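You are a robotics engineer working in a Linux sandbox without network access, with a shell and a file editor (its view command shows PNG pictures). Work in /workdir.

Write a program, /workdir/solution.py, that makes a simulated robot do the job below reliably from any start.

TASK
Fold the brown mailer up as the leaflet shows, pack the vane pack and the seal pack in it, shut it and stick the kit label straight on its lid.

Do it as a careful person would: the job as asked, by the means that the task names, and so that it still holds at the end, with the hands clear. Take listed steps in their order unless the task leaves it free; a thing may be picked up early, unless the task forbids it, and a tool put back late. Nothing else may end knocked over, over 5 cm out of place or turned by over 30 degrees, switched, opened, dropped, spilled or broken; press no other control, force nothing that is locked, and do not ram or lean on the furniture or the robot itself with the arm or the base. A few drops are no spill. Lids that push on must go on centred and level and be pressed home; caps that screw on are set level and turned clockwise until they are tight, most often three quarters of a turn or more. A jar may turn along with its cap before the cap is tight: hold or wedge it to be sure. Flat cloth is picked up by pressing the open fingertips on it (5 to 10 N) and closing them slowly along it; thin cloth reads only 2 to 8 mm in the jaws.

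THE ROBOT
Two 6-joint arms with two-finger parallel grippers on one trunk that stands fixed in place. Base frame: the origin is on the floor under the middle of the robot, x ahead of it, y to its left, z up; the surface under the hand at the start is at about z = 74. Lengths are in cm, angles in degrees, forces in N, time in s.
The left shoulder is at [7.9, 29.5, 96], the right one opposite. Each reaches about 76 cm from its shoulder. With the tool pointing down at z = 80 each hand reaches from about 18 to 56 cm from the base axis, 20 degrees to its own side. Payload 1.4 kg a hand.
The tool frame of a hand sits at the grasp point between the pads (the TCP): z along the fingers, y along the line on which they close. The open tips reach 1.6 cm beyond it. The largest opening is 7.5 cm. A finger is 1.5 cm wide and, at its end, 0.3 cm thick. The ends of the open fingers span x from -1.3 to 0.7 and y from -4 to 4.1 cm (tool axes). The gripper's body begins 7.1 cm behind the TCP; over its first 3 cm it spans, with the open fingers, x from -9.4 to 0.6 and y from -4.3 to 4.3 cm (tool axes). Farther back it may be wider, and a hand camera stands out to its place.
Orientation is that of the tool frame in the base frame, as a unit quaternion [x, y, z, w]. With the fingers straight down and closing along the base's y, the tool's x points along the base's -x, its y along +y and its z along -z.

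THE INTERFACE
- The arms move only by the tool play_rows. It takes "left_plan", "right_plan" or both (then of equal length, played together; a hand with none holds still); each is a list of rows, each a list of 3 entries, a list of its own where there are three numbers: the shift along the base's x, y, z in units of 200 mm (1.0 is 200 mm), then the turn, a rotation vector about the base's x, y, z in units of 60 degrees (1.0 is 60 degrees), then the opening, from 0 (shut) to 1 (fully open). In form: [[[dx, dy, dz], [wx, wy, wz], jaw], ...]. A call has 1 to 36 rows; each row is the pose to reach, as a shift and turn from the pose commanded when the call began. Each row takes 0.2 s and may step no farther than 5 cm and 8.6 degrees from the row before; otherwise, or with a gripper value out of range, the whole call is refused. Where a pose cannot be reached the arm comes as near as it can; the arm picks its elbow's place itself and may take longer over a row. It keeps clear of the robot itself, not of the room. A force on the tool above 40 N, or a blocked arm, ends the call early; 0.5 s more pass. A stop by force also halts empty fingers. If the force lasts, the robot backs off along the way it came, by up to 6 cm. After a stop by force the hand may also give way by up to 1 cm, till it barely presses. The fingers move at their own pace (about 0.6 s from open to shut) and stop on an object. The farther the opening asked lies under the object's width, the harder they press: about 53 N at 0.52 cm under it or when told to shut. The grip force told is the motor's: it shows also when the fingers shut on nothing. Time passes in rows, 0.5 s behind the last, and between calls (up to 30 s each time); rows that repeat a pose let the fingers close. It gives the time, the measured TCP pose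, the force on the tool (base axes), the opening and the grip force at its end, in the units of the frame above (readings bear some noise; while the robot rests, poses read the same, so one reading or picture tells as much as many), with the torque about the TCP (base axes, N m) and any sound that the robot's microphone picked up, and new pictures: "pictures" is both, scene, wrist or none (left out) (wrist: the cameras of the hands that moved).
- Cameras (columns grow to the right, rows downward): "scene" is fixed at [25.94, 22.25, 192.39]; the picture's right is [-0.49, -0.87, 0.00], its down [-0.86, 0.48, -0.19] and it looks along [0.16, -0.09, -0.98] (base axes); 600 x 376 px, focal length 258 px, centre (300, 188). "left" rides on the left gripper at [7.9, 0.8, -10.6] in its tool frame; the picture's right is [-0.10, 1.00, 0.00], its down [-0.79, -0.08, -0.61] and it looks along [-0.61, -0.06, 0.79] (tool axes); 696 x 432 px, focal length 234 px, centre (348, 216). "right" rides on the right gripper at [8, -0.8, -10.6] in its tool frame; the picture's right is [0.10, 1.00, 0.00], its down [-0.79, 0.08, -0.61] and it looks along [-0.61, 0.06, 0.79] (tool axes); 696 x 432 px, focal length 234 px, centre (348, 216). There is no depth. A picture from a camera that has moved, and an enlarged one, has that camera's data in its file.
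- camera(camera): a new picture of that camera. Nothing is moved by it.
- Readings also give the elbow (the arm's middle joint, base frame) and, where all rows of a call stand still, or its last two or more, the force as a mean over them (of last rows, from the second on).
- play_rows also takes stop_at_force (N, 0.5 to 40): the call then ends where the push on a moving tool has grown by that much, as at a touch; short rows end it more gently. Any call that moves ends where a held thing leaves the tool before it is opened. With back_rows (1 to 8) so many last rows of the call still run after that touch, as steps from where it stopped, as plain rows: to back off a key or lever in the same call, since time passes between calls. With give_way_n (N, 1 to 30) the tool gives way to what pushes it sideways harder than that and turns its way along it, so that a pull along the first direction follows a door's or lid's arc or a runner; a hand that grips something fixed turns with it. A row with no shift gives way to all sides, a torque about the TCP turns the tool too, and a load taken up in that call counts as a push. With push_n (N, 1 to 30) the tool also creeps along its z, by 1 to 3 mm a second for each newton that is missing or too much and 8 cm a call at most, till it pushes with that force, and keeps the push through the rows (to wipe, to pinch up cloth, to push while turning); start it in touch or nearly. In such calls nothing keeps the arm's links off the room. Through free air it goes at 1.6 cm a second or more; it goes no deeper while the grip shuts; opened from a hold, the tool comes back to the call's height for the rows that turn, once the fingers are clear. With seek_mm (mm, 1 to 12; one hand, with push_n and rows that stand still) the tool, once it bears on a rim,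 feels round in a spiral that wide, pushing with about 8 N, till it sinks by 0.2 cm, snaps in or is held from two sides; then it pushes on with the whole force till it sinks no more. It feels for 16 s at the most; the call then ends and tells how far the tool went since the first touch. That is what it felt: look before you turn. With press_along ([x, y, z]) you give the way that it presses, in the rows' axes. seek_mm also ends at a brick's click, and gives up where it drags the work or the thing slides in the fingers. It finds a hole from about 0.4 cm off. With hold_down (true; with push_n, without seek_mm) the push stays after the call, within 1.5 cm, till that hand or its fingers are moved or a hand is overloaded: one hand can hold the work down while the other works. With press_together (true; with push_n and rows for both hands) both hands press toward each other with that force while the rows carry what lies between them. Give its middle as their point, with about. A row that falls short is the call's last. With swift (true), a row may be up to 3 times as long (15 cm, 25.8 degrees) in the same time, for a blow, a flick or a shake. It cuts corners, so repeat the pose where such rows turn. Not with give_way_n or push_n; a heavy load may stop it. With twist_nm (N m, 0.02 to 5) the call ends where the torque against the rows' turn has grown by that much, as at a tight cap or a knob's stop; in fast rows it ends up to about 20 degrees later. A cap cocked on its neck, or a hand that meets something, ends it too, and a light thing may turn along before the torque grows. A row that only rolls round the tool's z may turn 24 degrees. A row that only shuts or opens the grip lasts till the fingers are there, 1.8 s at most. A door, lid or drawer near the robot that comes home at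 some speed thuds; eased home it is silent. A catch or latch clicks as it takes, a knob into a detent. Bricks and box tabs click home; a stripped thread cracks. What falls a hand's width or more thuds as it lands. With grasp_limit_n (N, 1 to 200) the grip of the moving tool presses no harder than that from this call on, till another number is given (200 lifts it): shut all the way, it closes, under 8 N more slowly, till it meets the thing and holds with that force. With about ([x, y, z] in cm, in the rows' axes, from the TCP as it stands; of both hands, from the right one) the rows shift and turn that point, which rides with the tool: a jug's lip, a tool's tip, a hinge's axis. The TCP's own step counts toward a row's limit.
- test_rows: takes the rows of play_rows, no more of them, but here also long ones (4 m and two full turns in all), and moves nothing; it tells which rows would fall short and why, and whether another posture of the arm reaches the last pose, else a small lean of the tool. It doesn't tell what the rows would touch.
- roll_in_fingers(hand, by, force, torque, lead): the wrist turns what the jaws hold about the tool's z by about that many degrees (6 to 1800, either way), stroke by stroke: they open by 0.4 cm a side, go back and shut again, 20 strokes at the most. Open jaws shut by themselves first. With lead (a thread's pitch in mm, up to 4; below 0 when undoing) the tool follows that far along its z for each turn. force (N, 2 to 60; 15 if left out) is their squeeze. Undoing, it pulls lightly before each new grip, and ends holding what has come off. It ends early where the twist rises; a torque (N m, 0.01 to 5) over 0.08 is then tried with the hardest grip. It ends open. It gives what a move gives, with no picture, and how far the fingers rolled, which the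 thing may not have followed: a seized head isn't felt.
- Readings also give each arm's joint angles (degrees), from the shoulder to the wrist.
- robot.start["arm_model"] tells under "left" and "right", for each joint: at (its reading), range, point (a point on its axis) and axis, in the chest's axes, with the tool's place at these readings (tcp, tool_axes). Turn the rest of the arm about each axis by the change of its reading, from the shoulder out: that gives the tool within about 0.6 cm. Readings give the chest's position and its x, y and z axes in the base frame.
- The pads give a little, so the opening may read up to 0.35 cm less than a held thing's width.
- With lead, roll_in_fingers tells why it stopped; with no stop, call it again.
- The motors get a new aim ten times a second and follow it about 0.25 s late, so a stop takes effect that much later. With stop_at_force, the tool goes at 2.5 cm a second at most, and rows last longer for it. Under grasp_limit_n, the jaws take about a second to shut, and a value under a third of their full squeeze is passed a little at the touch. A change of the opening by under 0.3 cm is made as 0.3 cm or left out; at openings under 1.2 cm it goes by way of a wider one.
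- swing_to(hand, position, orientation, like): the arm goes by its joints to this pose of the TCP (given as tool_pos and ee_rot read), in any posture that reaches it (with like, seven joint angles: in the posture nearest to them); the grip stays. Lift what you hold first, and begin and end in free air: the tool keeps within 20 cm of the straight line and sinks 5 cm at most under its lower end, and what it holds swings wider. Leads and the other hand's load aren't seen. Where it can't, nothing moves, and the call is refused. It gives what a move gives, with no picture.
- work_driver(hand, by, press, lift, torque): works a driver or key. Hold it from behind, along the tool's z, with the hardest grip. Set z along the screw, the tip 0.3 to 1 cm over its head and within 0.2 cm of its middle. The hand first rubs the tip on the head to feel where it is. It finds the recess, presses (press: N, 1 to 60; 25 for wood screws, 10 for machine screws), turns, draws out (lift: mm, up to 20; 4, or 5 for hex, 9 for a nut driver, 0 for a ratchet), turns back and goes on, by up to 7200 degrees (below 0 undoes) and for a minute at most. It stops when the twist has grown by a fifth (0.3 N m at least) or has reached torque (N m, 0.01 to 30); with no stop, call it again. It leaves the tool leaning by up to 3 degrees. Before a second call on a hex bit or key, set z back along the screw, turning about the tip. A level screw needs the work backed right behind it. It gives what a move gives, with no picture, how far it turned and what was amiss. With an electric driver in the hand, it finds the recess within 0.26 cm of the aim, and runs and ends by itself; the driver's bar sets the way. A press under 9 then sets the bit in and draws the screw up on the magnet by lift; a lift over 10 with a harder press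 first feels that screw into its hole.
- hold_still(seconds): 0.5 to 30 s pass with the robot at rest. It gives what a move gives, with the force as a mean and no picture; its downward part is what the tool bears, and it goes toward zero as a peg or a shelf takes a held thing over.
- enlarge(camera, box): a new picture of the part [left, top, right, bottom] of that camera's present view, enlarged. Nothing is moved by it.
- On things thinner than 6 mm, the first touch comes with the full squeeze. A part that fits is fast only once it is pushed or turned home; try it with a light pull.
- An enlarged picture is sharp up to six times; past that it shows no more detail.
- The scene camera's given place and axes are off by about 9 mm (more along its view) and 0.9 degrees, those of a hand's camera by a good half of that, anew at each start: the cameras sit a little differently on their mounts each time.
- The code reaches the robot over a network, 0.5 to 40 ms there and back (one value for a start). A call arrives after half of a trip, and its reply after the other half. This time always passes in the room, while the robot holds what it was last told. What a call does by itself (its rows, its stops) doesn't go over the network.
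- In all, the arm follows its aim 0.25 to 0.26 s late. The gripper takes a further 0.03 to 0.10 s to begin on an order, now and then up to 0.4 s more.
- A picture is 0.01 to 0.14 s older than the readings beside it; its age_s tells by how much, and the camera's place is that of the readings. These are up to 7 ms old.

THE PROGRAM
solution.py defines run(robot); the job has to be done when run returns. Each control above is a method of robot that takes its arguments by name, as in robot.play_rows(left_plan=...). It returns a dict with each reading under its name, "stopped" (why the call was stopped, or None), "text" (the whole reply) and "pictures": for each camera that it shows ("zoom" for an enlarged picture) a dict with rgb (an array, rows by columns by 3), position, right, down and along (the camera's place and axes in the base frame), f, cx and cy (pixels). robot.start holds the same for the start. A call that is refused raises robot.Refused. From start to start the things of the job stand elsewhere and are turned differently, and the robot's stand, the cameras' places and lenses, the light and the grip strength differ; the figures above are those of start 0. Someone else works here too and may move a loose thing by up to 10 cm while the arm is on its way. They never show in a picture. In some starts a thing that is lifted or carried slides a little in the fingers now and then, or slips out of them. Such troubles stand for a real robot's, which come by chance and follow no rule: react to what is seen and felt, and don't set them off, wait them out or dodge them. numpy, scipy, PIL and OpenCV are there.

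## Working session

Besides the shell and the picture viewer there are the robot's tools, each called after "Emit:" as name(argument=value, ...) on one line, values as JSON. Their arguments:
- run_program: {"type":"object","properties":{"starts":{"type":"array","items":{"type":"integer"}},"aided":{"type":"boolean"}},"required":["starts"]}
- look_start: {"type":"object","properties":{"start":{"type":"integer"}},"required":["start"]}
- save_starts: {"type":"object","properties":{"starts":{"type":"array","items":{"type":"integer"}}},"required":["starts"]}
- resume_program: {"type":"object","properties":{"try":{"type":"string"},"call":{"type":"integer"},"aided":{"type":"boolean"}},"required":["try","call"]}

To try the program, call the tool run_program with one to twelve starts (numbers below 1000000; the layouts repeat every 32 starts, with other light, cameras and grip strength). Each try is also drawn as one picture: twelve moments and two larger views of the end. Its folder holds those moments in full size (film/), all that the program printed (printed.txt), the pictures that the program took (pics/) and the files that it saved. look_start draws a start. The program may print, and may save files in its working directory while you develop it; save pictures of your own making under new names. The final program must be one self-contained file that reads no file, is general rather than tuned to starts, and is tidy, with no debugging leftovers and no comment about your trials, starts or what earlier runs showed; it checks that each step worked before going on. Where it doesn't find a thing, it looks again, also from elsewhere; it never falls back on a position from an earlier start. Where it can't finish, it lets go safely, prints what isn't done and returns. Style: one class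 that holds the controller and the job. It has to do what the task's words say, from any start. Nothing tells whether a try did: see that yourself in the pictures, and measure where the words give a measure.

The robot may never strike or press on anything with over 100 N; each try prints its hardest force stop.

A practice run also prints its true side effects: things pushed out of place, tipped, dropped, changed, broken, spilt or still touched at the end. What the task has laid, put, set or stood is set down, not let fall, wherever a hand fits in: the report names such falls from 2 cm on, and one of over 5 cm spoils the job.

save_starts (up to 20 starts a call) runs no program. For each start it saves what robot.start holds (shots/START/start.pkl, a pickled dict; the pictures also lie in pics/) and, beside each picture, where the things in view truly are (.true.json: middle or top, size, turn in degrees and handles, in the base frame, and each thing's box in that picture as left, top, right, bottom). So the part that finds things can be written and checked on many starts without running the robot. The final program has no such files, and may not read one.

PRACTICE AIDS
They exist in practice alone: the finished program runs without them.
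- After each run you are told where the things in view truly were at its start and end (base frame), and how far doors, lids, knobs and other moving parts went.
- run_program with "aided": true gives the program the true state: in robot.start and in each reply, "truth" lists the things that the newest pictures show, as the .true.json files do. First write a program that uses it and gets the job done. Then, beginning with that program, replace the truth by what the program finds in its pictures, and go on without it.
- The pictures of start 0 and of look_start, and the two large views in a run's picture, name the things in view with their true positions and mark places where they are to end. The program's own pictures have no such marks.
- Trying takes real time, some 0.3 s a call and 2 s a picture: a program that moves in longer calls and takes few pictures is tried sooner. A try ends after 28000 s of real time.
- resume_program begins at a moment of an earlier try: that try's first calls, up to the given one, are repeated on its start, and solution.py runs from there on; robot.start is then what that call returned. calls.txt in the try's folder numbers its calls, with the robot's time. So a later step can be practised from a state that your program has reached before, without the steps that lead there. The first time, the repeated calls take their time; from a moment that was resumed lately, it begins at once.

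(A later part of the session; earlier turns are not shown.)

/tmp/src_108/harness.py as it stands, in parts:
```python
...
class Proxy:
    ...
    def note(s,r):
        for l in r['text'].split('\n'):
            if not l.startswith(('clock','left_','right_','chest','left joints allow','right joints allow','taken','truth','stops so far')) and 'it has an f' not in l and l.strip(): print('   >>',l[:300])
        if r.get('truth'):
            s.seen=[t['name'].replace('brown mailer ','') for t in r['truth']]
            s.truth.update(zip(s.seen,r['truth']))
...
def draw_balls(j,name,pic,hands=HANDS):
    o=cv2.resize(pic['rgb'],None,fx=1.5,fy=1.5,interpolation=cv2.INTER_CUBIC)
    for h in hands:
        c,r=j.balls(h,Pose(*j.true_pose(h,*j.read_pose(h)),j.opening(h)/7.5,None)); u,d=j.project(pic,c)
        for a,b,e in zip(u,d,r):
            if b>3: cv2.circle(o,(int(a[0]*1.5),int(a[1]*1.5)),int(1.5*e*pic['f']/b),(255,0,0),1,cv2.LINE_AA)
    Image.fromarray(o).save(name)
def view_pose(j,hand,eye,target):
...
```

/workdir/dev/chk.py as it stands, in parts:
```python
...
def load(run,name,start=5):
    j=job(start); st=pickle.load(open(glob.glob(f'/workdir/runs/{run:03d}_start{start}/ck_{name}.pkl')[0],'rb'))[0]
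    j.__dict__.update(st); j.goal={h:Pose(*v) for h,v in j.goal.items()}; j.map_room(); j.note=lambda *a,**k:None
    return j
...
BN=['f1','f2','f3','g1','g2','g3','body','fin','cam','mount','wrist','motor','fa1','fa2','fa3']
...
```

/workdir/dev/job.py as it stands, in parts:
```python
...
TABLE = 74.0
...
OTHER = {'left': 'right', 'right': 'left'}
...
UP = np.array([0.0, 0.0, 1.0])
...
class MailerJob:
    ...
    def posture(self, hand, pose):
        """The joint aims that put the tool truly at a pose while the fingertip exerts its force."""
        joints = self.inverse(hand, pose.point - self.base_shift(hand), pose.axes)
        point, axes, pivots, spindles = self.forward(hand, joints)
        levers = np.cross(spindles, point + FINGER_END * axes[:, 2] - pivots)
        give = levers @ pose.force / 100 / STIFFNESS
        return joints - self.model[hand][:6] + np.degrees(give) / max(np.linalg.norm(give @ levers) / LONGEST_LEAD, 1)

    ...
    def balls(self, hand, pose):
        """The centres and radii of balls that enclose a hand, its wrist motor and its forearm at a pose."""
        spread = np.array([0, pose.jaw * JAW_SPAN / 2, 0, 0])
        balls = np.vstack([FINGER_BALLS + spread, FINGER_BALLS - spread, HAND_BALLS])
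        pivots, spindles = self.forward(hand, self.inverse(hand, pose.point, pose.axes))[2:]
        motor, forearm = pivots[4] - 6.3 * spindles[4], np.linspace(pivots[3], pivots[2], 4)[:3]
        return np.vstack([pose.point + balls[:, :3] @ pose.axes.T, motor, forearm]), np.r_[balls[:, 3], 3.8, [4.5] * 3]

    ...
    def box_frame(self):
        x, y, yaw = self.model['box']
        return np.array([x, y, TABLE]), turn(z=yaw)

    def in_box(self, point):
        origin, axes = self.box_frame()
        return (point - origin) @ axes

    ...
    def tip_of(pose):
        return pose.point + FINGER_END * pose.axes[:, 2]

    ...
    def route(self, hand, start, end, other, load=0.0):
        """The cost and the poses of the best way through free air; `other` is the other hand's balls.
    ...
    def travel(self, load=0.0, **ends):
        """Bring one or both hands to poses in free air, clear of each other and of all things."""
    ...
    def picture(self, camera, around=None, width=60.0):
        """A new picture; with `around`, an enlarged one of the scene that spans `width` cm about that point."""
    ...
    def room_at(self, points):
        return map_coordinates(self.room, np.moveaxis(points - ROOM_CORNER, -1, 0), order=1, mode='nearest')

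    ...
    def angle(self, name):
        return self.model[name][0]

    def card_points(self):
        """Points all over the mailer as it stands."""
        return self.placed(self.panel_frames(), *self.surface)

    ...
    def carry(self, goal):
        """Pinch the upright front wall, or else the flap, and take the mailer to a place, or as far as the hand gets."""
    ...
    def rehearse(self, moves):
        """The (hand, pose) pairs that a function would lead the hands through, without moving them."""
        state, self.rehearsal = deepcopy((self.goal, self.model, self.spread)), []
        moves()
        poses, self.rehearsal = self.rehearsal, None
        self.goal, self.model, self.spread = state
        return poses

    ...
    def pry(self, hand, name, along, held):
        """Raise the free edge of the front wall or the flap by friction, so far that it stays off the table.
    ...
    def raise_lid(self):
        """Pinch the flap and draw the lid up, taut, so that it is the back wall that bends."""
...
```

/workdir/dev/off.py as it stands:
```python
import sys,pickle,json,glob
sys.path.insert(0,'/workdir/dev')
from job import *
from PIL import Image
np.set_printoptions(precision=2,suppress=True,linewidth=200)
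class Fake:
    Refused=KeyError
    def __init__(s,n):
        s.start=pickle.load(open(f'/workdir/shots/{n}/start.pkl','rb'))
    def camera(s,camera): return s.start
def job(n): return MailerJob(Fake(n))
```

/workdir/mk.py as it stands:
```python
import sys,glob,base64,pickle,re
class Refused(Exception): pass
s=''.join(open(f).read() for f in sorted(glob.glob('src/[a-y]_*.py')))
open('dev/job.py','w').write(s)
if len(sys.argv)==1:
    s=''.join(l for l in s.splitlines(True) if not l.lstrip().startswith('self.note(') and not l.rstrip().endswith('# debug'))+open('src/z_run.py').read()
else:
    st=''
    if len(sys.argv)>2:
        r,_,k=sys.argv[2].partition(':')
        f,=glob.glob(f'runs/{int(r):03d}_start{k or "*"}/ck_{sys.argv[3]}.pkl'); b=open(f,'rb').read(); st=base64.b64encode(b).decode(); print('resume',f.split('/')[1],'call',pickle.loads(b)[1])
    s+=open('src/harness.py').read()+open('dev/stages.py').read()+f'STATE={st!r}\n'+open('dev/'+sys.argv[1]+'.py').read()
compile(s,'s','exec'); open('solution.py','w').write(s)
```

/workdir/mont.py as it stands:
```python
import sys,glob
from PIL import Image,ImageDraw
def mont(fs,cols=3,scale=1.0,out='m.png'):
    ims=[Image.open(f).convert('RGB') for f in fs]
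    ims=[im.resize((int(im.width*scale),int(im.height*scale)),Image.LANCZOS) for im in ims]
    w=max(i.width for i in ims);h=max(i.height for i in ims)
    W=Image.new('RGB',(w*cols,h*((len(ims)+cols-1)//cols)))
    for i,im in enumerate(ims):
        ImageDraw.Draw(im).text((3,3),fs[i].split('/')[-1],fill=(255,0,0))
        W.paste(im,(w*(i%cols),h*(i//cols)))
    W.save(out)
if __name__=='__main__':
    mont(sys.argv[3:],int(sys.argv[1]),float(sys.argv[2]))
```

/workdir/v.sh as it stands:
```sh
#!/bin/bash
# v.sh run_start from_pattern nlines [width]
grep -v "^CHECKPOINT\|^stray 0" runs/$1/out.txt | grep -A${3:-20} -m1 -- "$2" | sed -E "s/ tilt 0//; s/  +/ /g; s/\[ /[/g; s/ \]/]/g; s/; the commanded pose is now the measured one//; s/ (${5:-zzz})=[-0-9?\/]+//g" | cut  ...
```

View /workdir/runs/108_start8/film.png

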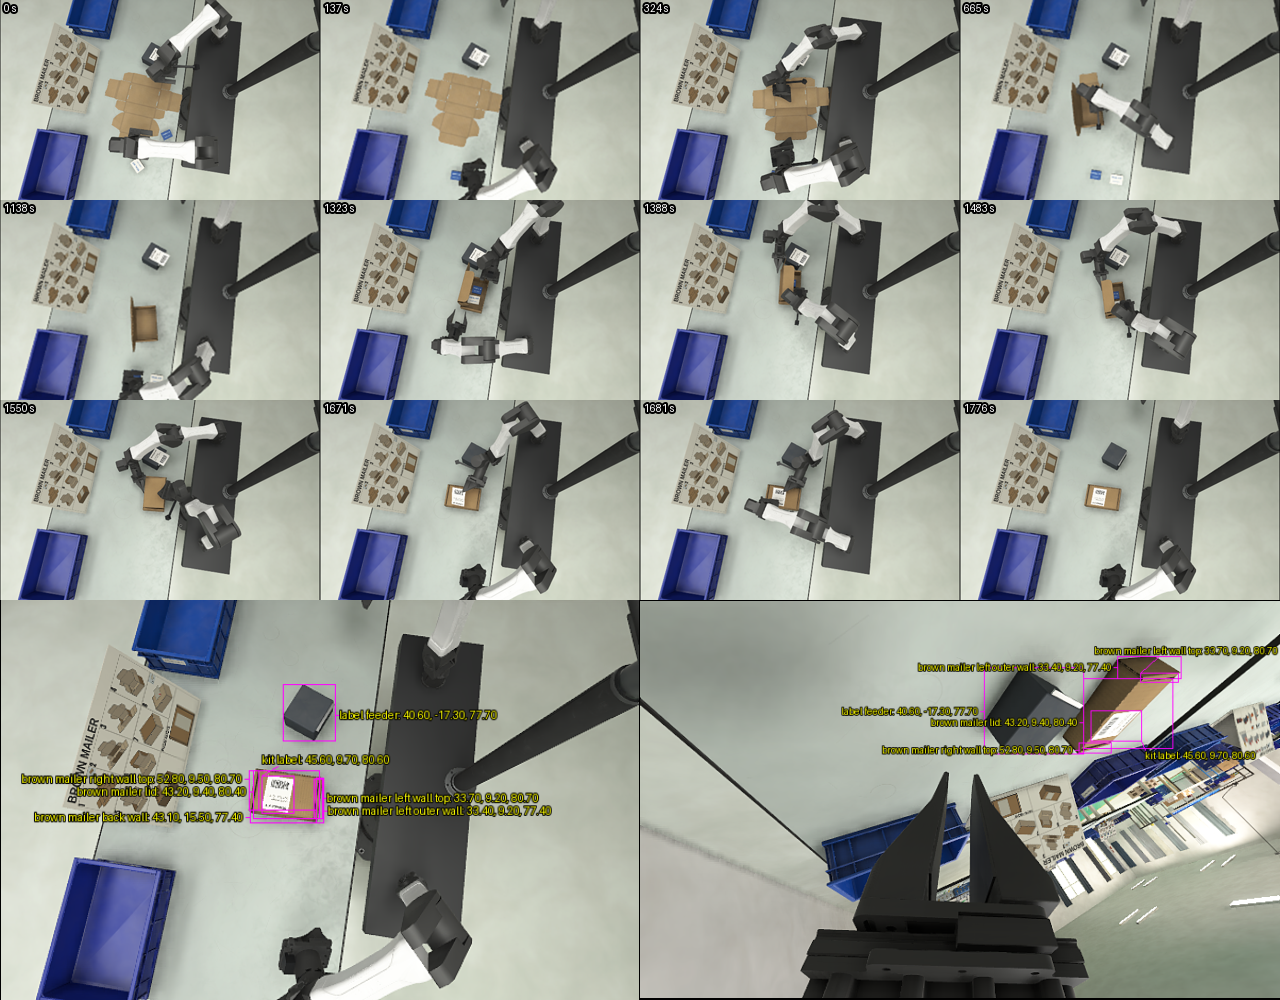

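```bash
cd /workdir && ./v.sh 108_start8 "===== putting the vane" 12 200; ./v.sh 108_start8 "===== locking the right" 62 210 "flap|lbe|lfe|back|front|rfe|rbe|lo|lt|li"
```

```text
===== putting the vane pack aside clock 85
96 #72 gripped box [43.8, 7.1] -4.0 l [-19.77 19.95 0.35] want [-19.58 20. 0.5] F [-0.99 -0.17 2.1] w 4.55
 >> stopped in row 2 (left hand): the held thing left the tool
Trouble with putting the vane pack aside: the vane pack has slipped out of the jaws.
LOOK 2 #84 box [43.9 7.3 -4.2] err [0.1 0.2 -0.2]
122 #94 gripped box [43.8, 7.1] -4.0 l [-19.48 20.04 0.48] want [-19.39 20.01 0.5] F [1.1 0.08 2.] w 4.55
LOOK 3 #108 box [43.9 7.3 -4.2] err [0.1 0.2 -0.2]
===== raising the back wall clock 140
here [43.91 7.27 -4.25] -7.5
place [39. 8. 12.] 0.8
lacks [0.36 -0.05] [0.31 -0.16]
LOOK 4 #121 box [39.9 8.4 7.3] err [0.1 0.2 0.3]
lacks [0.72 -0.01] [0.54 0.8]
===== locking the right side clock 763
here [43.13 21.99 -89.7] -2.8
place [39. 24. -78.] -0.7
778 #426 pinch front box [44.0, 21.9] -89.0 tilt 3 l [-2.62 -5.57 4.68] want [-3. -6.18 3.8] F [0.5 -0.5 6.8] w 0.25
LOOK 16 #435 box [39.2 23.9 -77.5] err [0.1 0.2 -0.5]
804 #440 pinch front box [39.3, 23.7] -77.0 l [-5.85 -6.28 4.16] want [-6. -6.15 4.3] F [-0.56 0.23 0.] w 0.25
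812 #445 caught box [39.3, 23.7] -77.0 r [23.03 -0.5 0.21] want [23.6 0. 0.23] F [6.46 1.44 3.3] w 0.0
815 #447 47 ro=11 rt=12 ri=12 box [39.3, 23.8] -77.0 r [21.76 -0.21 5.41] want [21.3 -0. 6.66] F [0.1 6.02 0.1] w 0.0
823 #452 caught box [39.3, 23.8] -77.0 r [23.02 -0.51 0.14] want [23.6 0. 0.23] F [7.54 -3.41 3.4] w 0.0
826 #454 47 ro=12 rt=12 ri=11 box [39.3, 23.8] -77.0 r [21.76 -0.28 5.34] want [21.3 -0. 6.66] F [8.11 -6.4 0.5] w 0.0
834 #459 caught box [39.3, 23.8] -77.0 r [22.99 -0.41 0.21] want [23.6 0. 0.23] F [7.27 -1.4 2.8] w 0.0
838 #461 47 ro=12 rt=12 ri=11 box [39.3, 23.8] -77.0 r [21.72 -0.26 5.51] want [21.3 -0. 6.66] F [1.97 3.35 0.5] w 0.0
846 #466 caught box [39.3, 23.8] -77.0 r [23.05 -0.42 0.2] want [23.6 0. 0.23] F [4.81 -0.96 3.2] w 0.0
850 #468 47 ro=12 rt=13 ri=12 box [39.3, 23.8] -77.0 r [21.71 -0.3 5.47] want [21.3 -0. 6.66] F [-2.5 11.41 -0.6] w 0.0
858 #473 caught box [39.3, 23.8] -77.0 r [23.02 -0.55 0.24] want [23.6 0. 0.23] F [0.61 9.7 2.5] w 0.0
861 #475 47 ro=11 rt=12 ri=11 box [39.3, 23.8] -77.0 r [21.85 -0.39 5.25] want [21.3 -0. 6.66] F [3.28 1.42 0.4] w 0.0
Trouble with locking the right side: the right flap does not rise.
scan right top -1.0 10 0.7
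scan right top -1.0 10 0.8
scan right top -1.0 10 0.5
scan right top -1.0 10 0.3
scan right top -1.0 10 0.3
LOOK 17 #486 box [39.4 24. -76.7] err [0.1 0.2 0.3] rt=10/-1
here [39.41 23.98 -76.74] -1.4
place [39. 24. -78.] -0.7
893 #491 pinch front box [40.4, 23.9] -77.0 tilt 2 l [-2.5 -5.53 4.65] want [-3. -6.18 3.8] F [0.27 -2.32 8.3] w 0.25
LOOK 18 #500 box [39.5 24. -78.] err [0.1 0.2 0.]
918 #505 pinch front box [39.6, 23.9] -78.0 l [-5.83 -6.21 4.2] want [-6. -6.15 4.3] F [-0.26 1.18 1.] w 0.25
926 #510 caught box [39.6, 23.9] -78.0 r [22.95 -0.47 0.25] want [23.6 -0. 0.23] F [1.28 11.28 2.3] w 0.0
929 #512 47 ro=11 rt=12 ri=11 box [39.6, 23.9] -78.0 r [21.88 -0.25 5.19] want [21.3 0. 6.66] F [-1.17 8.43 -1.1] w 0.0
937 #517 caught box [39.6, 23.9] -78.0 r [23. -0.48 0.15] want [23.6 -0. 0.23] F [11.22 -10.67 2.9] w 0.0
941 #519 47 ro=12 rt=12 ri=11 box [39.6, 24.0] -77.0 r [21.78 -0.21 5.42] want [21.3 0. 6.66] F [0.15 7.43 0.5] w 0.0
949 #524 caught box [39.6, 23.9] -77.0 r [22.98 -0.54 0.2] want [23.6 -0. 0.23] F [4.85 1.63 2.6] w 0.0
952 #526 47 ro=12 rt=12 ri=11 box [39.6, 24.0] -77.0 r [21.74 -0.35 5.45] want [21.3 0. 6.66] F [-1.48 8.39 0.5] w 0.0
960 #531 caught box [39.6, 24.0] -77.0 r [22.96 -0.27 0.15] want [23.6 -0. 0.23] F [9.8 -5.36 3.9] w 0.0
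963 #533 47 ro=12 rt=12 ri=11 box [39.6, 24.0] -77.0 r [21.73 -0.13 5.43] want [21.3 0. 6.66] F [4.92 -5.24 -0.5] w 0.0
972 #538 caught box [39.6, 24.0] -77.0 r [22.93 -0.52 0.21] want [23.6 -0. 0.23] F [2.58 6.81 2.4] w 0.0
975 #540 47 ro=12 rt=12 ri=11 box [39.7, 24.0] -77.0 r [21.77 -0.3 5.34] want [21.3 0. 6.66] F [-4.94 11.38 -0.9] w 0.0
Trouble with locking the right side: the right flap does not rise.
LOOK 19 #551 box [39.7 24.1 -77.1] err [0. 0.1 -0.1]
here [39.75 24.14 -77.13] -1.3
place [39. 24. -78.] -0.7
1005 #556 pinch front box [40.7, 24.2] -76.0 tilt 3 l [-2.53 -5.64 4.63] want [-3. -6.19 3.8] F [0.33 -0.79 7.7] w 0.25
scan right top -1.0 10 0.8
scan right top -0.0 10 0.1
scan right top -0.0 10 0.1
scan right top -0.0 10 0.1
scan right top -0.0 10 0.1
LOOK 20 #565 box [41. 24.1 -79.9] err [0.1 0.1 0.1] rt=10/-1
1036 #570 pinch front box [40.9, 24.0] -80.0 tilt 1 l [-2.93 -6.36 3.61] want [-3. -6.2 3.8] F [0.49 -1.81 0.7] w 0.23
LOOK 21 #579 box [39.1 24.2 -77.8] err [0.1 0.2 0.2]
1062 #584 pinch front box [39.1, 24.0] -78.0 l [-5.89 -6.26 4.21] want [-6. -6.15 4.3] F [0.14 -0.75 1.4] w 0.25
1069 #589 caught box [39.1, 24.0] -78.0 r [23.06 -0.48 0.16] want [23.6 -0. 0.23] F [9.52 -4.72 2.2] w 0.0
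1073 #591 47 ro=11 rt=12 ri=12 box [39.1, 24.0] -78.0 r [21.83 -0.24 5.36] want [21.3 0. 6.66] F [-2.66 10.4 0.6] w 0.0
1081 #596 caught box [39.1, 24.0] -78.0 r [23.06 -0.31 0.16] want [23.6 -0. 0.23] F [9.94 -7.47 3.5] w 0.0
1084 #598 47 ro=13 rt=12 ri=12 box [39.2, 24.1] -77.0 r [21.65 -0.06 5.74] want [21.3 0. 6.66] F [1.56 4.37 0.6] w 0.0
1092 #602 curled rt=44 box [39.2, 24.1] -77.0 r [22.91 0.14 2.78] want [23.17 -0. 1.25] F [0.57 -2.07 7.6] w 0.0
1103 #605 rolled ro=90 rt=96 ri=66 box [39.2, 24.4] -76.0 r [8.02 0.08 2.41] want [8.6 -0. 1.3] F [-0.37 2.54 6.1] w 2.45
 >> stopped in row 4 (right hand): the held thing left the tool
1106 #608 1.2 ro=90 rt=69 ri=110 box [39.2, 24.3] -77.0 r [8.87 0.44 2.53] want [9.3 -0. 1.4] F [8.2 -8.43 0.6] w 1.18
1109 #610 0.95 ro=90 rt=75 ri=105 box [39.2, 24.3] -77.0 r [9.12 0.34 3.04] want [9.43 -0. 2.7] F [-2.13 2. -2.] w 0.95
 >> heard: click, click
1110 #612 dragged ro=90 rt=83 ri=97 box [39.2, 24.3] -77.0 r [9.22 -0.24 0.56] want [9.43 -0. 1.2] F [3.61 -5.08 8.2] w 0.95
```

```bash
cd /workdir && grep -B8 -A6 "force on the tool passed" runs/108_start12/out.txt | grep -v CHECKP | sed -E "s/ tilt 0//; s/  +/ /g; s/\[ /[/g" | cut -c1-200; for s in 12 13; do echo; grep -B2 -A1 "leant on" runs/108_start$s/out.txt | grep -v CHECKP | sed -E "s/ tilt 0//; s/  +/ /g; s/\[ /[/g" | cut -c1-170; done; for s in 8 13; do echo;  grep -B4 -A3 "has been moved" runs/108_start$s/out.txt | grep -v CHECKP | sed -E "s/ tilt 0//; s/  +/ /g; s/\[ /[/g" | cut -c1-170; done
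```

```text
344 #225 pried front=6 box [39.0, 3.5] 8.0 r [-2.02 -6.85 4.19] want [-2.6 -11.04 4.86] F [-1.66 -1.09 0.5 ] w 0.0
354 #229 caught front=7 box [39.0, 3.5] 8.0 r [-2.79 -12.6 -0.17] want [-2.6 -12.95 0.23] F [1.83 -8.83 1.3 ] w 0.0
359 #232 pried front=56 box [39.0, 3.5] 8.0 r [-2.77 -10.04 4.51] want [-2.6 -11.04 4.86] F [-1.67 -6.33 1.5 ] w 0.0
LOOK 11 #240 box [39.2 3.3 7.7] err [0.2 -0.2 -0.3] front=26/28
stray 0.0
385 #247 caught front=28? box [39.0, 3.5] 8.0 l [-0.33 30.32 0.03] want [0. 30.7 0.23] F [-1.43 9.58 3.8 ] w 0.0
390 #250 pried front=28? flap=42 box [39.0, 3.5] 8.0 l [-0.28 28.82 4.02] want [0. 28.99 4.36] F [-0.78 6.16 -1.5 ] w 0.0
 >> stopped in row 5 (left hand): the force on the tool passed its limit at 40 N (the readings are from after the stop); the commanded pose is now the measured one
Trouble with raising the back wall: a move has been stopped.
LOOK 12 #265 box [39.2 3.3 7.7] err [0.2 -0.2 -0.3] front=26/28 flap=21/20
here [39.16 3.25 7.73] 0.6
place [41. 2. 0.] 2.4
stray 0.0

468 #293 let go front=28 back=37 flap=11 box [41.5, 2.7] 3.0 l [0.03 25.06 19.61] want [0. 24.98 19.56] F [-2.79 -2.09 -0.4 ] w 4.52
478 #298 under front=28 back=50 flap=11? box [41.5, 2.8] 3.0 l [-0.11 9.72 3.35] want [-0. 9.76 3.16] F [2.72 2.99 -4.2 ] w 0.0
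 >> the right wrist leant on something, up to 4 N
 >> the right wrist leant on something, up to 5 N
519 #311 done front=28 back=93 flap=12 lbe=-53? rbe=-53? box [41.5, 2.7] 3.0 l [0.04 18.19 11.85] want [0. 18.26 11.85] F [4.5 -0.08 -0.7 ] w 0.0

343 #222 let go front=26 back=36 flap=12 box [39.3, 6.4] -3.0 l [0.07 24.98 19.52] want [-0. 24.98 19.56] F [-5.16 -3.61 -1.8 ] w 4.51
351 #227 under front=26 back=48 flap=12? box [39.3, 6.4] -3.0 l [-0.24 9.47 3.43] want [-0. 9.76 3.16] F [-2.74 -1.41 1.1 ] w 0.0
 >> the right forearm leant on something, up to 4 N
 >> the right forearm leant on something, up to 4 N
 >> the right forearm leant on something, up to 4 N
392 #240 done front=26 back=88 flap=11 lbe=-15 rbe=-30? box [39.3, 6.4] -3.0 l [-0.07 18.31 11.77] want [0. 18.26 11.85] F [-3.64 -1.45 -2. ] w 0.0

1420 #802 pinch front lid=2 flap=83 lw=98 rw=7? box [39.0, 2.3] -94.0 l [-2.83 -6.02 3.8 ] want [-3. -6.19 3.8 ] F [-1.33 -1.28 1.1 ] w 0.23
LOOK 31 #811 box [36.9 11.8 -72.9] err [0.2 0.2 0.1] lid=5/3 flap=67/67 lw=98/98 rw=8/7 rt=90/83 ri=90/96
stray 10.1
Trouble with turning in the right wing: the mailer has been moved.
LOOK 32 #823 box [36.8 10.3 -71.9] err [0.1 0.2 0.1] lid=4/3 flap=68/67 lw=98/98 rw=6/7 rt=90/83 ri=90/96
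here [36.75 10.3 -71.91] 1.0

===== creasing the flap clock 937
here [34.55 24.35 -77.27] -3.9
place [43. 5. -90.] 2.5
stray 182.0
Trouble with creasing the flap: the mailer has been moved.
scan flap 5.0 50 50.0
LOOK 22 #556 box [38.6 11.2 -97.3] err [-0.2 0.2 0.7] lid=10/8 flap=47/46 lt=90/86 li=90/94
```

```bash
cd /workdir && cat > /tmp/t.py <<'E'
import sys; sys.path.insert(0,'/workdir/dev')
from chk import *
for st,ck,goal in ((8,'look15',(39,24,-78)),(13,'look21',(43,5,-90)),(8,'look30',(37,12,-72))):
    j=load(108,ck,st); print(st,ck,j.model['box'],{n:round(j.angle(n)) for n in ('lid','flap','left wing','back')})
    card=KDTree(j.card_points())
    seq=j.rehearse(lambda:j.carry(np.array(goal,float)))
    for h,p in seq[:3]:
        c,r=j.balls(h,p); v=card.query(c)[0]-r; print('  ',h,j.in_box(j.tip_of(p)),j.posture(h,p).round(),dict(zip(BN[6:],v[6:].round(1).tolist())))
    h,p=seq[0]; cost,path=j.route(h,j.goal[h],p,j.balls(OTHER[h],j.goal[OTHER[h]])); print('  route',round(cost),[round((card.query(c)[0]-r).min(),1) for c,r in (j.balls(h,q) for q in path)])
    print('  ',[j.in_box(c).round() for c in j.balls(h,seq[2][1])[0][6:]])
E
python /tmp/t.py
```

```text
8 look15 [ 43.13  21.99 -89.7 ] {'lid': 0, 'flap': 13, 'left wing': 0, 'back': 89}
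   left [-4.9  -6.21  7.88] [ 16.  24. 119.  42.  25. -71.] {'body': 6.7, 'fin': 6.5, 'cam': 9.2, 'mount': 9.9, 'wrist': 9.7, 'motor': 6.2, 'fa1': 11.9, 'fa2': 18.0, 'fa3': 25.1}
   right [ 63.91 -14.46  21.  ] [-45.   8. 102.  76. -33. -45.] {'body': 52.4, 'fin': 52.7, 'cam': 55.1, 'mount': 56.4, 'wrist': 57.7, 'motor': 61.4, 'fa1': 63.2, 'fa2': 61.0, 'fa3': 59.9}
   left [-3.   -6.18  3.8 ] [ 12.  30. 123.  31.  25. -75.] {'body': 2.4, 'fin': 2.1, 'cam': 9.3, 'mount': 9.2, 'wrist': 7.8, 'motor': 3.4, 'fa1': 9.4, 'fa2': 15.4, 'fa3': 22.6}
  route 11 [np.float64(17.7), np.float64(15.7), np.float64(13.7), np.float64(11.8), np.float64(9.9), np.float64(8.0), np.float64(6.4), np.float64(5.0), np.float64(3.5), np.float64(2.9), np.float64(2.7), np.float64(2.7)]
   [array([-10.,  -6.,  13.]), array([-14.,  -6.,  12.]), array([-1., -6., 18.]), array([-6., -6., 18.]), array([-15.,  -6.,  18.]), array([-16.,  -0.,  18.]), array([-15.,  -6.,  26.]), array([-14., -11.,  32.]), array([-13., -17.,  38.])]
13 look21 [ 34.55  24.35 -77.27] {'lid': 0, 'flap': 14, 'left wing': 0, 'back': 90}
   left [-3.   -6.21  8.3 ] [-21.   1. 136.  40.   0.  54.] {'body': 7.7, 'fin': 7.7, 'cam': 9.8, 'mount': 9.6, 'wrist': 6.7, 'motor': 2.9, 'fa1': 10.7, 'fa2': 18.2, 'fa3': 25.7}
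   right [ 63.49 -20.04  21.  ] [-43.   9. 101.  78. -31. -42.] {'body': 59.3, 'fin': 59.0, 'cam': 63.3, 'mount': 63.8, 'wrist': 63.2, 'motor': 67.3, 'fa1': 66.8, 'fa2': 63.9, 'fa3': 62.0}
   left [-3.   -6.18  3.8 ] [-21.   9. 141.  27.   0.  54.] {'body': 4.7, 'fin': 4.7, 'cam': 7.0, 'mount': 9.0, 'wrist': 6.5, 'motor': 2.6, 'fa1': 8.2, 'fa2': 15.5, 'fa3': 23.1}
  route 11 [np.float64(7.7), np.float64(5.4), np.float64(2.4), np.float64(2.2), np.float64(3.8), np.float64(5.9), np.float64(4.4), np.float64(3.5), np.float64(3.0), np.float64(2.9)]
   [array([-0., -6., 15.]), array([ 4., -6., 15.]), array([-11.,  -6.,  16.]), array([-6., -6., 17.]), array([ 1., -6., 22.]), array([ 5., -1., 22.]), array([ 1., -6., 29.]), array([ -2., -11.,  36.]), array([ -5., -16.,  42.])]
8 look30 [ 38.96   2.46 -93.36] {'lid': 6, 'flap': 62, 'left wing': 97, 'back': 90}
   left [-3.   -6.24  8.3 ] [-48.  31.  97.  50.  -0.  47.] {'body': 2.1, 'fin': 2.1, 'cam': 5.7, 'mount': 4.6, 'wrist': 3.7, 'motor': 2.4, 'fa1': 10.3, 'fa2': 16.1, 'fa3': 22.5}
   right [44.97 -7.34 21.  ] [-45.   8. 102.  76. -33. -45.] {'body': 37.5, 'fin': 37.0, 'cam': 42.7, 'mount': 42.7, 'wrist': 42.0, 'motor': 45.4, 'fa1': 46.6, 'fa2': 45.2, 'fa3': 45.2}
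   left [-3.   -6.19  3.8 ] [-48.  36. 101.  42.  -0.  47.] {'body': 3.9, 'fin': 3.9, 'cam': 4.7, 'mount': 5.0, 'wrist': 1.6, 'motor': -1.5, 'fa1': 6.4, 'fa2': 13.1, 'fa3': 20.1}
  route 30 [np.float64(29.4), np.float64(26.7), np.float64(23.6), np.float64(20.1), np.float64(16.7), np.float64(13.3), np.float64(10.5), np.float64(7.6), np.float64(5.0), np.float64(2.8), np.float64(4.1), np.float64(2.8), np.float64(1.9), np.float64(1.1), np.float64(1.9), np.float64(2.1), np.float64(2.1), np.float64(2.1)]
   [array([-1., -6., 15.]), array([ 3., -6., 15.]), array([-11.,  -6.,  16.]), array([-7., -6., 17.]), array([ 1., -6., 22.]), array([ 6., -2., 22.]), array([ 1., -6., 29.]), array([ -4., -12.,  34.]), array([ -8., -17.,  39.])]
```

```bash
cd /workdir && cat > dev/x27.py <<'E'
def experiment(j):
    def pinch(hand,name):
        j.note('grip',hand)
        o,A=j.box_frame()
        draw_balls(j,'a.png',j.picture('scene',o+10*UP,45),('left',))
        j.travel(right=view_pose(j,'right',np.array((22,-12,20)),np.array((-10,0,16))))
        draw_balls(j,'b.png',j.picture('right'),('left',))
        raise Stop
    j.pinch=pinch
    try: j.carry(np.array((39,24,-78.)))
    except Stop: pass
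E
python mk.py x27 108:8 look15
```

```text
resume 108_start8 call 421
```

Emit:
resume_program(try="108_start8", call=421, aided=true)

```text
start 8: the program ran to its end; ended at 782 s after 9 calls; force stops 0; side effects: sk box left roll is still touched; picture: runs/109_start8/film.png
truly, at the start (base frame, cm): brown mailer middle [43.8, 7.1, 74.1], turned -4.0 degrees; vane pack middle [26.2, 28.6, 74.9], turned -146.0 degrees; brown mailer inside top [43.9, 7.5, 74.3], turned -4.0 degrees; seal pack middle [40.2, 48.1, 74.8], turned -45.0 degrees; kit label middle [37.5, -16.1, 81.5], turned -111.0 degrees; brown mailer left front ear middle [30.9, -1.2, 74.1], turned to -0.0 degrees (shut 90.0, open 0.0); brown mailer left lid wing middle [34.1, 26.6, 74.1], turned to 0.0 degrees (shut 90.0, open 0.0); brown mailer left wall top middle [27.2, 8.3, 74.1], turned to 0.0 degrees (shut 90.0, open 0.0); brown mailer left outer wall middle [30.8, 8.1, 74.1], turned to 0.0 degrees (shut 90.0, open 0.0); brown mailer left inner wall middle [23.7, 8.6, 74.1], turned to 0.0 degrees (shut 90.0, open 0.0); brown mailer tuck flap middle [45.9, 34.5, 74.1], turned to -0.0 degrees (shut 90.0, open 0.0); brown mailer lid middle [45.2, 25.7, 74.1], turned to -0.0 degrees (shut 90.0, open 0.0); brown mailer front wall middle [43.2, -2.3, 74.1], turned to 0.0 degrees (shut 90.0, open 0.0); label feeder middle [40.6, -17.3, 77.7], turned -111.0 degrees; brown mailer left back ear middle [32.3, 17.2, 74.1], turned to 0.0 degrees (shut 90.0, open 0.0); brown mailer back wall middle [44.5, 16.5, 74.1], turned to -0.0 degrees (shut 90.0, open 0.0)
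truly, at the end (base frame, cm): brown mailer middle [43.0, 21.8, 74.1], turned -90.0 degrees; vane pack middle [40.3, 53.3, 74.9], turned -180.0 degrees; brown mailer inside top [43.4, 21.9, 74.3], turned -90.0 degrees; seal pack middle [28.3, 53.9, 74.8], turned 180.0 degrees; kit label middle [37.5, -16.1, 81.5], turned -111.0 degrees; brown mailer front wall middle [36.9, 21.8, 77.4], turned to 90.2 degrees (shut 90.0, open 0.0); brown mailer left front ear middle [39.6, 31.3, 77.3], turned to 89.6 degrees (shut 90.0, open 0.0); brown mailer left wall top middle [43.0, 31.3, 80.7], turned to 88.4 degrees (shut 90.0, open 0.0); brown mailer left inner wall middle [43.0, 31.0, 77.5], turned to 90.9 degrees (shut 90.0, open 0.0); brown mailer left outer wall middle [43.0, 31.7, 77.4], turned to 89.9 degrees (shut 90.0, open 0.0); brown mailer left back ear middle [46.4, 31.4, 77.3], turned to 89.6 degrees (shut 90.0, open 0.0); brown mailer back wall middle [49.3, 21.9, 77.4], turned to 88.6 degrees (shut 90.0, open 0.0); brown mailer right front ear middle [39.7, 12.0, 77.3], turned to 83.8 degrees (shut 90.0, open 0.0); brown mailer lid middle [49.5, 21.9, 86.6], turned to -0.1 degrees (shut 90.0, open 0.0); brown mailer right lid wing middle [49.6, 10.8, 86.7], turned to 0.2 degrees (shut 90.0, open 0.0); brown mailer left lid wing middle [49.4, 33.0, 86.7], turned to 0.2 degrees (shut 90.0, open 0.0)
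truly, parts that move: brown mailer left front ear turns from 90 (shut) to 0 (open) degrees: -0 at the start, -52.3 to 172 on the way, 89.6 at the end; brown mailer left lid wing turns from 90 (shut) to 0 (open) degrees: 0 at the start, 0 to 0.2 on the way, 0.2 at the end; brown mailer left wall top turns from 90 (shut) to 0 (open) degrees: 0 at the start, 0 to 97.6 on the way, 88.4 at the end; brown mailer left outer wall turns from 90 (shut) to 0 (open) degrees: 0 at the start, 0 to 90.4 on the way, 89.9 at the end; brown mailer left inner wall turns from 90 (shut) to 0 (open) degrees: 0 at the start, -0.1 to 110.3 on the way, 90.9 at the end; brown mailer tuck flap turns from 90 (shut) to 0 (open) degrees: -0 at the start, -0 to 61 on the way, 15 at the end; brown mailer lid turns from 90 (shut) to 0 (open) degrees: -0 at the start, -7.5 to 7.1 on the way, -0.1 at the end; brown mailer front wall turns from 90 (shut) to 0 (open) degrees: 0 at the start, 0 to 153.1 on the way, 90.2 at the end
```

```bash
cd /workdir && cat runs/109_start8/out.txt | cut -c1-250; python mont.py 2 0.8 runs/109_start8/a.png runs/109_start8/b.png
```

```text
stray 0.0
773 #426 grip back=89 flap=15? rfe=84 rbe=89 box [43.0, 21.9] -90.0 tilt 0 l [-2.76 -5.92  4.5 ] want [-3.   -6.18  3.8 ] F [-0.7 -0.6  8. ] w 5.22
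view ease 2.9 spin 120
real 28 cpu 8
```

View /workdir/m.png

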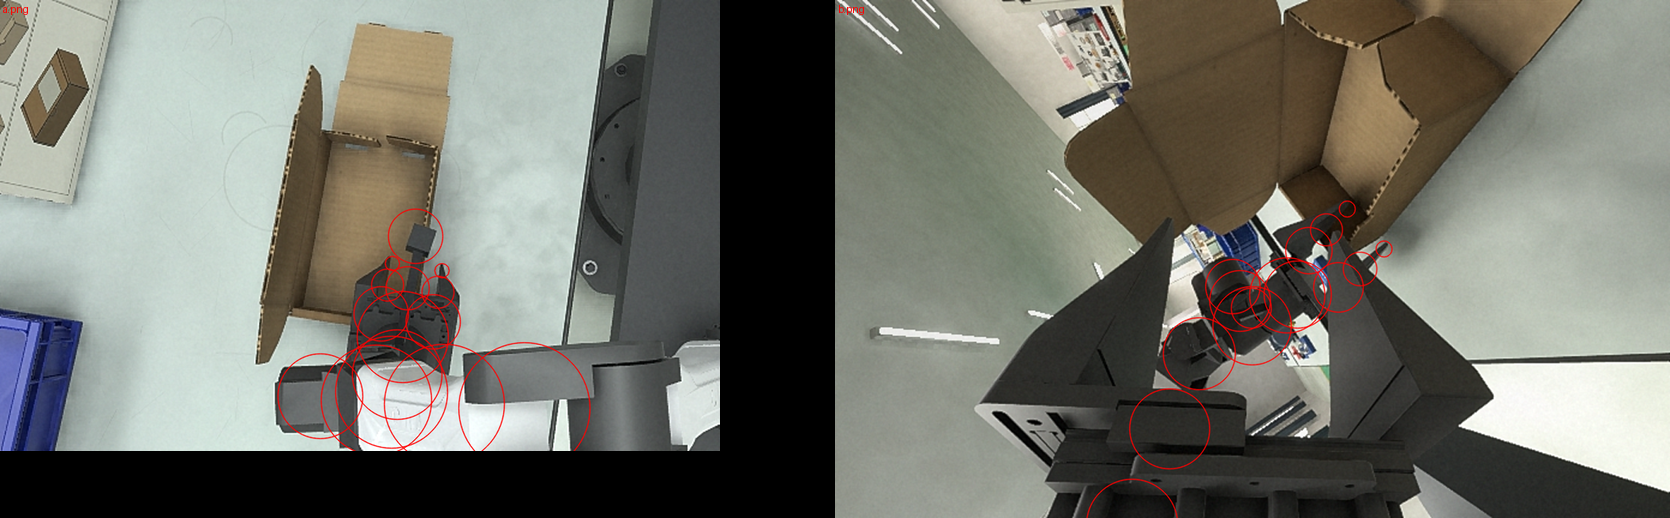

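```bash
cd /workdir && cat > dev/x27.py <<'E'
def experiment(j):
    mv=j.move; o,A=j.box_frame()
    def move(step=3.0,dwell=0,**paths):
        if j.rehearsal is not None: return mv(step,dwell,**paths)
        path=paths['left']; card=KDTree(j.card_points())
        for i,p in enumerate(path):
            mv(step,left=p); c,r=j.balls('left',p); v=card.query(c)[0]-r
            j.note(f'{i} {v.min():.1f} {v.argmin()} {j.in_box(c[v.argmin()])}','left'); draw_balls(j,f'a{i}.png',j.picture('scene',o+10*UP,50),('left',))
        raise Stop
    j.move=move
    try: j.carry(np.array((43,5,-90.)))
    except Stop: pass
E
python mk.py x27 108:13 look21; grep -A3 "LOOK 21" runs/108_start13/out.txt | cut -c1-200
```

```text
resume 108_start13 call 543
LOOK 21 #542 box [ 34.6  24.3 -77.3] err [-0.1  0.   0.7] flap=14/14
CHECKPOINT look21 call 543 clock 935.9
packed seal pack 30.8 [-3.03 -0.38  2.  ]
CHECKPOINT packing_seal call 545 clock 936.9
```

Emit:
resume_program(try="108_start13", call=543, aided=true)

```text
start 13: the program ran to its end; ended at 954 s after 31 calls; force stops 0; side effects: sk box flap is still touched; picture: runs/110_start13/film.png
truly, at the start (base frame, cm): brown mailer middle [29.0, 14.0, 74.1], turned -84.0 degrees; vane pack middle [50.4, 36.4, 74.9], turned 33.0 degrees; brown mailer inside top [29.4, 14.0, 74.3], turned -84.0 degrees; seal pack middle [38.8, 51.7, 74.8], turned -45.0 degrees; kit label middle [56.1, -12.7, 81.5], turned -81.0 degrees; brown mailer left inner wall middle [26.8, 34.1, 74.1], turned to 0.0 degrees (shut 90.0, open 0.0); brown mailer right outer wall middle [30.5, 1.0, 74.1], turned to 0.0 degrees (shut 90.0, open 0.0); brown mailer left wall top middle [27.2, 30.6, 74.1], turned to 0.0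 degrees (shut 90.0, open 0.0); brown mailer right wall top middle [30.8, -2.6, 74.1], turned to 0.0 degrees (shut 90.0, open 0.0); brown mailer right front ear middle [21.1, 0.8, 74.1], turned to -0.0 degrees (shut 90.0, open 0.0); brown mailer left outer wall middle [27.6, 27.0, 74.1], turned to 0.0 degrees (shut 90.0, open 0.0); brown mailer right inner wall middle [31.2, -6.1, 74.1], turned to 0.0 degrees (shut 90.0, open 0.0); brown mailer left front ear middle [18.5, 25.1, 74.1], turned to -0.0 degrees (shut 90.0, open 0.0); brown mailer right back ear middle [39.6, 2.8, 74.1], turned to 0.0 degrees (shut 90.0, open 0.0); brown mailer left back ear middle [36.9, 27.2, 74.1], turned to 0.0 degrees (shut 90.0, open 0.0); brown mailer front wall middle [19.7, 13.0, 74.1], turned to 0.0 degrees (shut 90.0, open 0.0)
truly, at the end (base frame, cm): brown mailer middle [37.8, 11.0, 74.1], turned -95.0 degrees; vane pack middle [37.2, 7.5, 75.2], turned -6.0 degrees; brown mailer inside top [38.2, 10.9, 74.3], turned -95.0 degrees; seal pack middle [37.8, 14.1, 75.1], turned -6.0 degrees; kit label middle [56.1, -12.7, 81.5], turned -81.0 degrees; brown mailer left front ear middle [35.3, 20.7, 77.3], turned to 89.6 degrees (shut 90.0, open 0.0); brown mailer left wall top middle [38.7, 20.4, 80.7], turned to 85.7 degrees (shut 90.0, open 0.0); brown mailer left outer wall middle [38.7, 20.8, 77.4], turned to 89.6 degrees (shut 90.0, open 0.0); brown mailer left inner wall middle [38.6, 20.0, 77.5], turned to 93.6 degrees (shut 90.0, open 0.0); brown mailer left lid wing middle [41.7, 21.7, 85.9], turned to 0.1 degrees (shut 90.0, open 0.0); brown mailer front wall middle [31.7, 11.5, 77.4], turned to 90.3 degrees (shut 90.0, open 0.0); brown mailer left back ear middle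 [42.0, 20.1, 77.2], turned to 89.6 degrees (shut 90.0, open 0.0); brown mailer tuck flap middle [35.1, 11.2, 89.7], turned to 84.7 degrees (shut 90.0, open 0.0); brown mailer lid middle [40.7, 10.7, 85.8], turned to 29.2 degrees (shut 90.0, open 0.0); brown mailer back wall middle [43.8, 10.4, 77.4], turned to 91.2 degrees (shut 90.0, open 0.0); brown mailer right front ear middle [33.5, 1.8, 77.3], turned to 89.7 degrees (shut 90.0, open 0.0)
truly, parts that move: brown mailer left inner wall turns from 90 (shut) to 0 (open) degrees: 0 at the start, -0.1 to 110.6 on the way, 93.6 at the end; brown mailer right outer wall turns from 90 (shut) to 0 (open) degrees: 0 at the start, 0 to 90.4 on the way, 89.6 at the end; brown mailer left wall top turns from 90 (shut) to 0 (open) degrees: 0 at the start, 0 to 86.2 on the way, 85.7 at the end; brown mailer right wall top turns from 90 (shut) to 0 (open) degrees: 0 at the start, 0 to 90.2 on the way, 89.3 at the end; brown mailer right front ear turns from 90 (shut) to 0 (open) degrees: -0 at the start, -33.9 to 172 on the way, 89.7 at the end; brown mailer left outer wall turns from 90 (shut) to 0 (open) degrees: 0 at the start, 0 to 90.6 on the way, 89.6 at the end; brown mailer right inner wall turns from 90 (shut) to 0 (open) degrees: 0 at the start, -0.1 to 105.4 on the way, 90.1 at the end; brown mailer left front ear turns from 90 (shut) to 0 (open) degrees: -0 at the start, -33.9 to 172 on the way, 89.6 at the end
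```

```bash
cd /workdir && cat runs/110_start13/out.txt | sed -E "s/ tilt 0//; s/  +/ /g; s/\[ /[/g" | cut -c1-200; python mont.py 3 0.55 runs/110_start13/a[1-6].png
```

```text
941 #545 0 7.7 0 [-18.12 -0.41 19. ] flap=14 rw=-1? box [34.7, 24.3] -78.0 l [-15.3 -1.76 19.38] want [-15.16 -1.8 19.47] F [-1.85 5.44 2.2 ] w 6.37
942 #549 1 5.4 7 [-12.67 2.73 30.36] flap=14 rw=-1? box [34.7, 24.3] -78.0 l [-12.34 -2.36 18.01] want [-12.21 -2.38 18.1 ] F [-0.83 -0.94 -0.9 ] w 6.37
944 #552 2 2.4 7 [-7.77 1.49 29.21] flap=14 rw=-1? box [34.7, 24.3] -78.0 l [-9.68 -3.12 16.8 ] want [-9.56 -3.18 16.89] F [-0.45 2.56 0.8 ] w 6.37
945 #555 3 2.2 2 [-6.97 0.49 22.29] lid=4 flap=19 rw=-1? box [35.5, 20.8] -85.0 l [-7.44 -3.42 16.19] want [-7.18 -4.12 15.85] F [-3.8 -2.32 1.6 ] w 6.37
947 #558 4 3.8 2 [-3.3 -1.08 21.57] lid=11 flap=26 rw=-1? box [36.2, 16.0] -91.0 l [-5.07 -4.36 15.32] want [-5.01 -5.15 14.99] F [-3.96 -2.08 2.3 ] w 6.37
948 #561 5 5.9 2 [0. -3.11 20.92] lid=18 flap=29 rw=-1? box [36.0, 11.7] -92.0 l [-3.01 -5.58 14.65] want [-3. -6.26 14.3 ] F [-1.06 3.93 5.3 ] w 6.37
950 #564 6 4.4 11 [4.94 -0.93 29.51] lid=25 flap=54 rw=-1? box [37.8, 11.0] -95.0 l [-2.97 -5.58 11.49] want [-2.89 -6.07 11.24] F [-0.59 -1.71 4.9 ] w 5.27
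951 #567 7 3.5 11 [4.88 -1.01 27.89] lid=27 flap=71 rw=-1? box [37.8, 11.0] -95.0 l [-3.23 -5.98 9.84] want [-2.95 -6.15 9.62] F [-0.58 -1.2 5.5 ] w 5.27
952 #570 8 3.0 11 [4.84 -1.05 27.01] lid=28 flap=80 rw=-1? box [37.8, 11.0] -95.0 l [-3.22 -6.04 8.91] want [-2.98 -6.19 8.74] F [0.02 -0.82 4.5 ] w 5.27
954 #573 9 2.9 11 [4.82 -1.08 26.57] lid=29 flap=85 rw=-1? box [37.8, 11.0] -95.0 l [-3.21 -6.1 8.47] want [-3. -6.21 8.3 ] F [-1.17 -0.66 4.2 ] w 5.27
real 40 cpu 11
```

View /workdir/m.png

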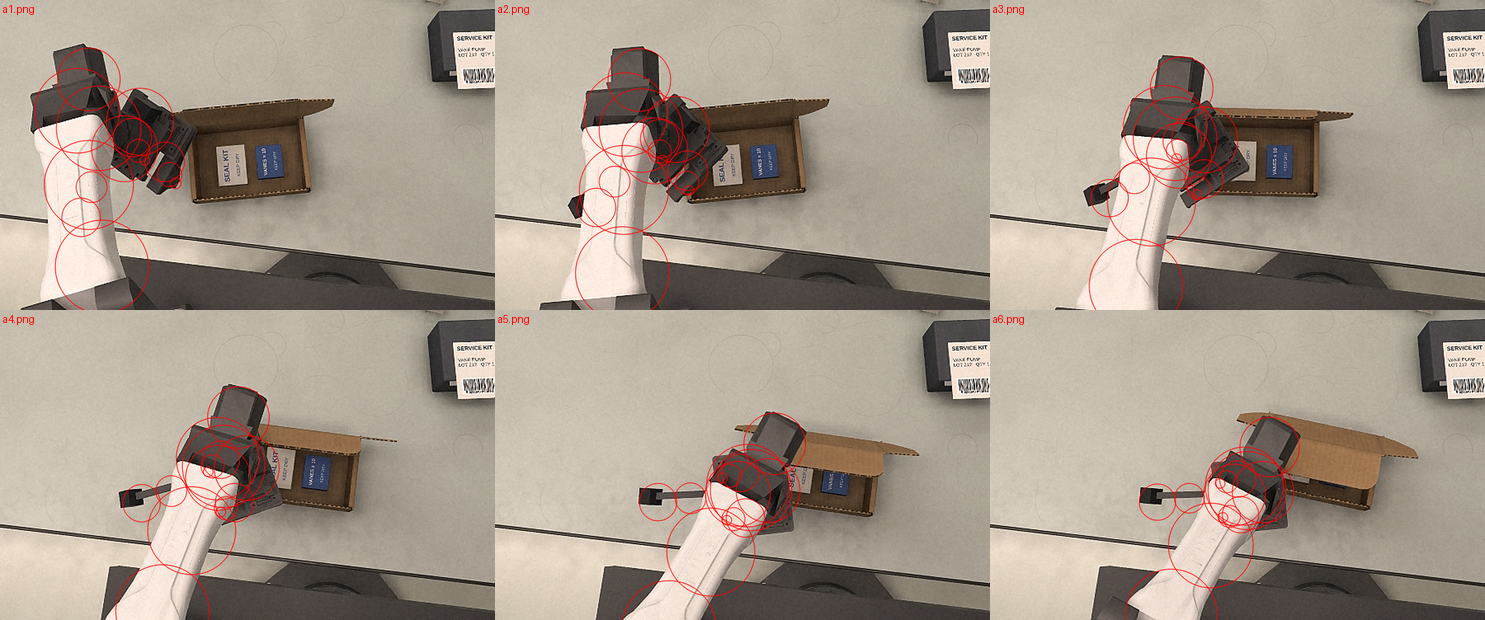

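```bash
cd /workdir && sed -n 247,262p runs/108_start12/calls.txt | tr '\n' ';'; grep -E "^LOOK|^here|^place" runs/108_start12/out.txt | head -14 | cut -c1-100; cat > /tmp/t.py <<'E'
import sys; sys.path.insert(0,'/workdir/dev')
from chk import *
j=load(108,'look11',12); print(j.things, j.model['left'])
seq=j.rehearse(lambda:(j.pry('left','flap',0,15),j.raise_lid()))
for h,p in seq:
    if h=='left':
        c,r=j.balls(h,p); v=j.room_at(c)-r; t=c[6:,2]-r[6:]-TABLE
        print(h,j.in_box(j.tip_of(p)).round(1),j.posture(h,p).round(),BN[v.argmin()],v.min().round(1),BN[6+t.argmin()],t.min().round(1))
E
python /tmp/t.py | tail -22
```

```text
247 384.7 s play_rows;248 387.3 s play_rows;249 389.8 s hold_still;250 389.8 s camera;251 392.2 s play_rows;252 393.7 s play_rows;253 398.4 s play_rows;254 400.3 s play_rows;255 401.9 s play_rows;256 403.0 s play_rows;257 404.3 s play_rows;258 405.5 s play_rows;259 406.8 s play_rows;260 411.0 s play_rows;261 411.1 s enlarge;262 412.1 s hold_still;LOOK 1 #63 box [ 40.7  12.5 105.6] err [ 0.2 -0.2 -0.4]
LOOK 2 #87 box [ 40.7  12.5 105.6] err [ 0.2 -0.2 -0.4]
here [ 40.69  12.47 105.58] -9
place [41.  2.  0.] 2.4
LOOK 3 #103 box [38.4  9.7 94.6] err [ 0.1 -0.3 -0.4]
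LOOK 4 #118 box [39.3 10.2 94.7] err [ 0.1 -0.2 -0.3]
LOOK 5 #133 box [40.3 10.1 92.2] err [ 0.2 -0.3 -0.8]
LOOK 6 #148 box [36.9  8.6 67. ] err [ 0.2 -0.2 -0. ]
LOOK 7 #163 box [38.2  8.9 71.6] err [ 0.1 -0.2 -0.4]
LOOK 8 #178 box [39.9  9.  76.6] err [ 0.2 -0.3 -0.4]
LOOK 9 #193 box [36.9  4.6 43.6] err [ 0.2 -0.2 -0.4]
LOOK 10 #208 box [39.2  3.4  7.7] err [ 0.2 -0.2 -0.3]
LOOK 11 #240 box [39.2  3.3  7.7] err [ 0.2 -0.2 -0.3] front=26/28
LOOK 12 #265 box [39.2  3.3  7.7] err [ 0.2 -0.2 -0.3] front=26/28 flap=21/20
left [ 0.  29.3  4. ] [ -2.  24. 122.  28.  -3. -11.] cam 6.5 body 11.3
left [ 0.  29.   4.4] [ -3.  23. 122.  29.  -4. -12.] cam 6.5 body 11.6
left [ 0.  29.8  3.3] [ -0.  24. 123.  27.  -3.  -9.] cam 6.4 body 10.7
left [ 0.  30.3  2.2] [  3.  25. 124.  25.  -4.  -6.] cam 6.3 body 9.6
left [ 0.  32.   1.8] [  7.  25. 125.  24.  -6.  -2.] cam 6.0 body 9.3
left [ 0.  32.2  3. ] [  9.  23. 124.  26.  -3.  -1.] cam 5.9 body 10.5
left [ 0.  33.   2.5] [40. 55. 98. 60. 57. 40.] motor 2.9 body 4.1
left [ 0.  31.   2.1] [ 37.  54. 102.  54.  58.  36.] motor 2.8 body 3.7
left [ 0.  27.4  2. ] [ 32.  50. 110.  42.  60.  27.] motor 3.9 body 3.6
left [ 0.  27.4  2. ] [ 32.  50. 110.  42.  60.  27.] motor 3.9 body 3.6
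left [ 0.  26.9  4.2] [ 33.  45. 111.  42.  58.  26.] cam 4.9 body 5.8
left [ 0.  25.7  8.2] [ 31.  36. 113.  46.  60.  22.] cam 5.1 body 9.8
left [ 0.  23.7 11.9] [ 25.  23. 117.  43.  57.  10.] cam 5.5 body 14.6
left [ 0.  21.  15.1] [ 15.  11. 117.  43.  45.  -3.] cam 7.9 body 19.6
left [-0.  17.7 17.7] [  3.   5. 112.  47.  30. -15.] cam 11.0 body 23.7
left [-0.  13.9 19.6] [-10.   6. 102.  54.  16. -25.] cam 13.7 body 26.6
left [ 0.   9.9 20.7] [-23.  14.  87.  64.   3. -34.] cam 15.4 body 28.2
left [-0.  13.9 19.6] [-11.   7. 103.  54.  16. -25.] cam 13.7 body 26.6
left [-0.  17.7 17.7] [  2.   6. 113.  47.  31. -15.] cam 11.0 body 23.7
left [ 0.  21.  15.1] [ 14.  12. 119.  43.  44.  -3.] cam 7.9 body 19.6
left [ 0.  21.  15.1] [ 14.  12. 119.  43.  44.  -3.] cam 7.9 body 19.6
left [-0.  25.  19.6] [ 21.  12. 108.  60.  45.   7.] cam 10.6 body 24.1
```

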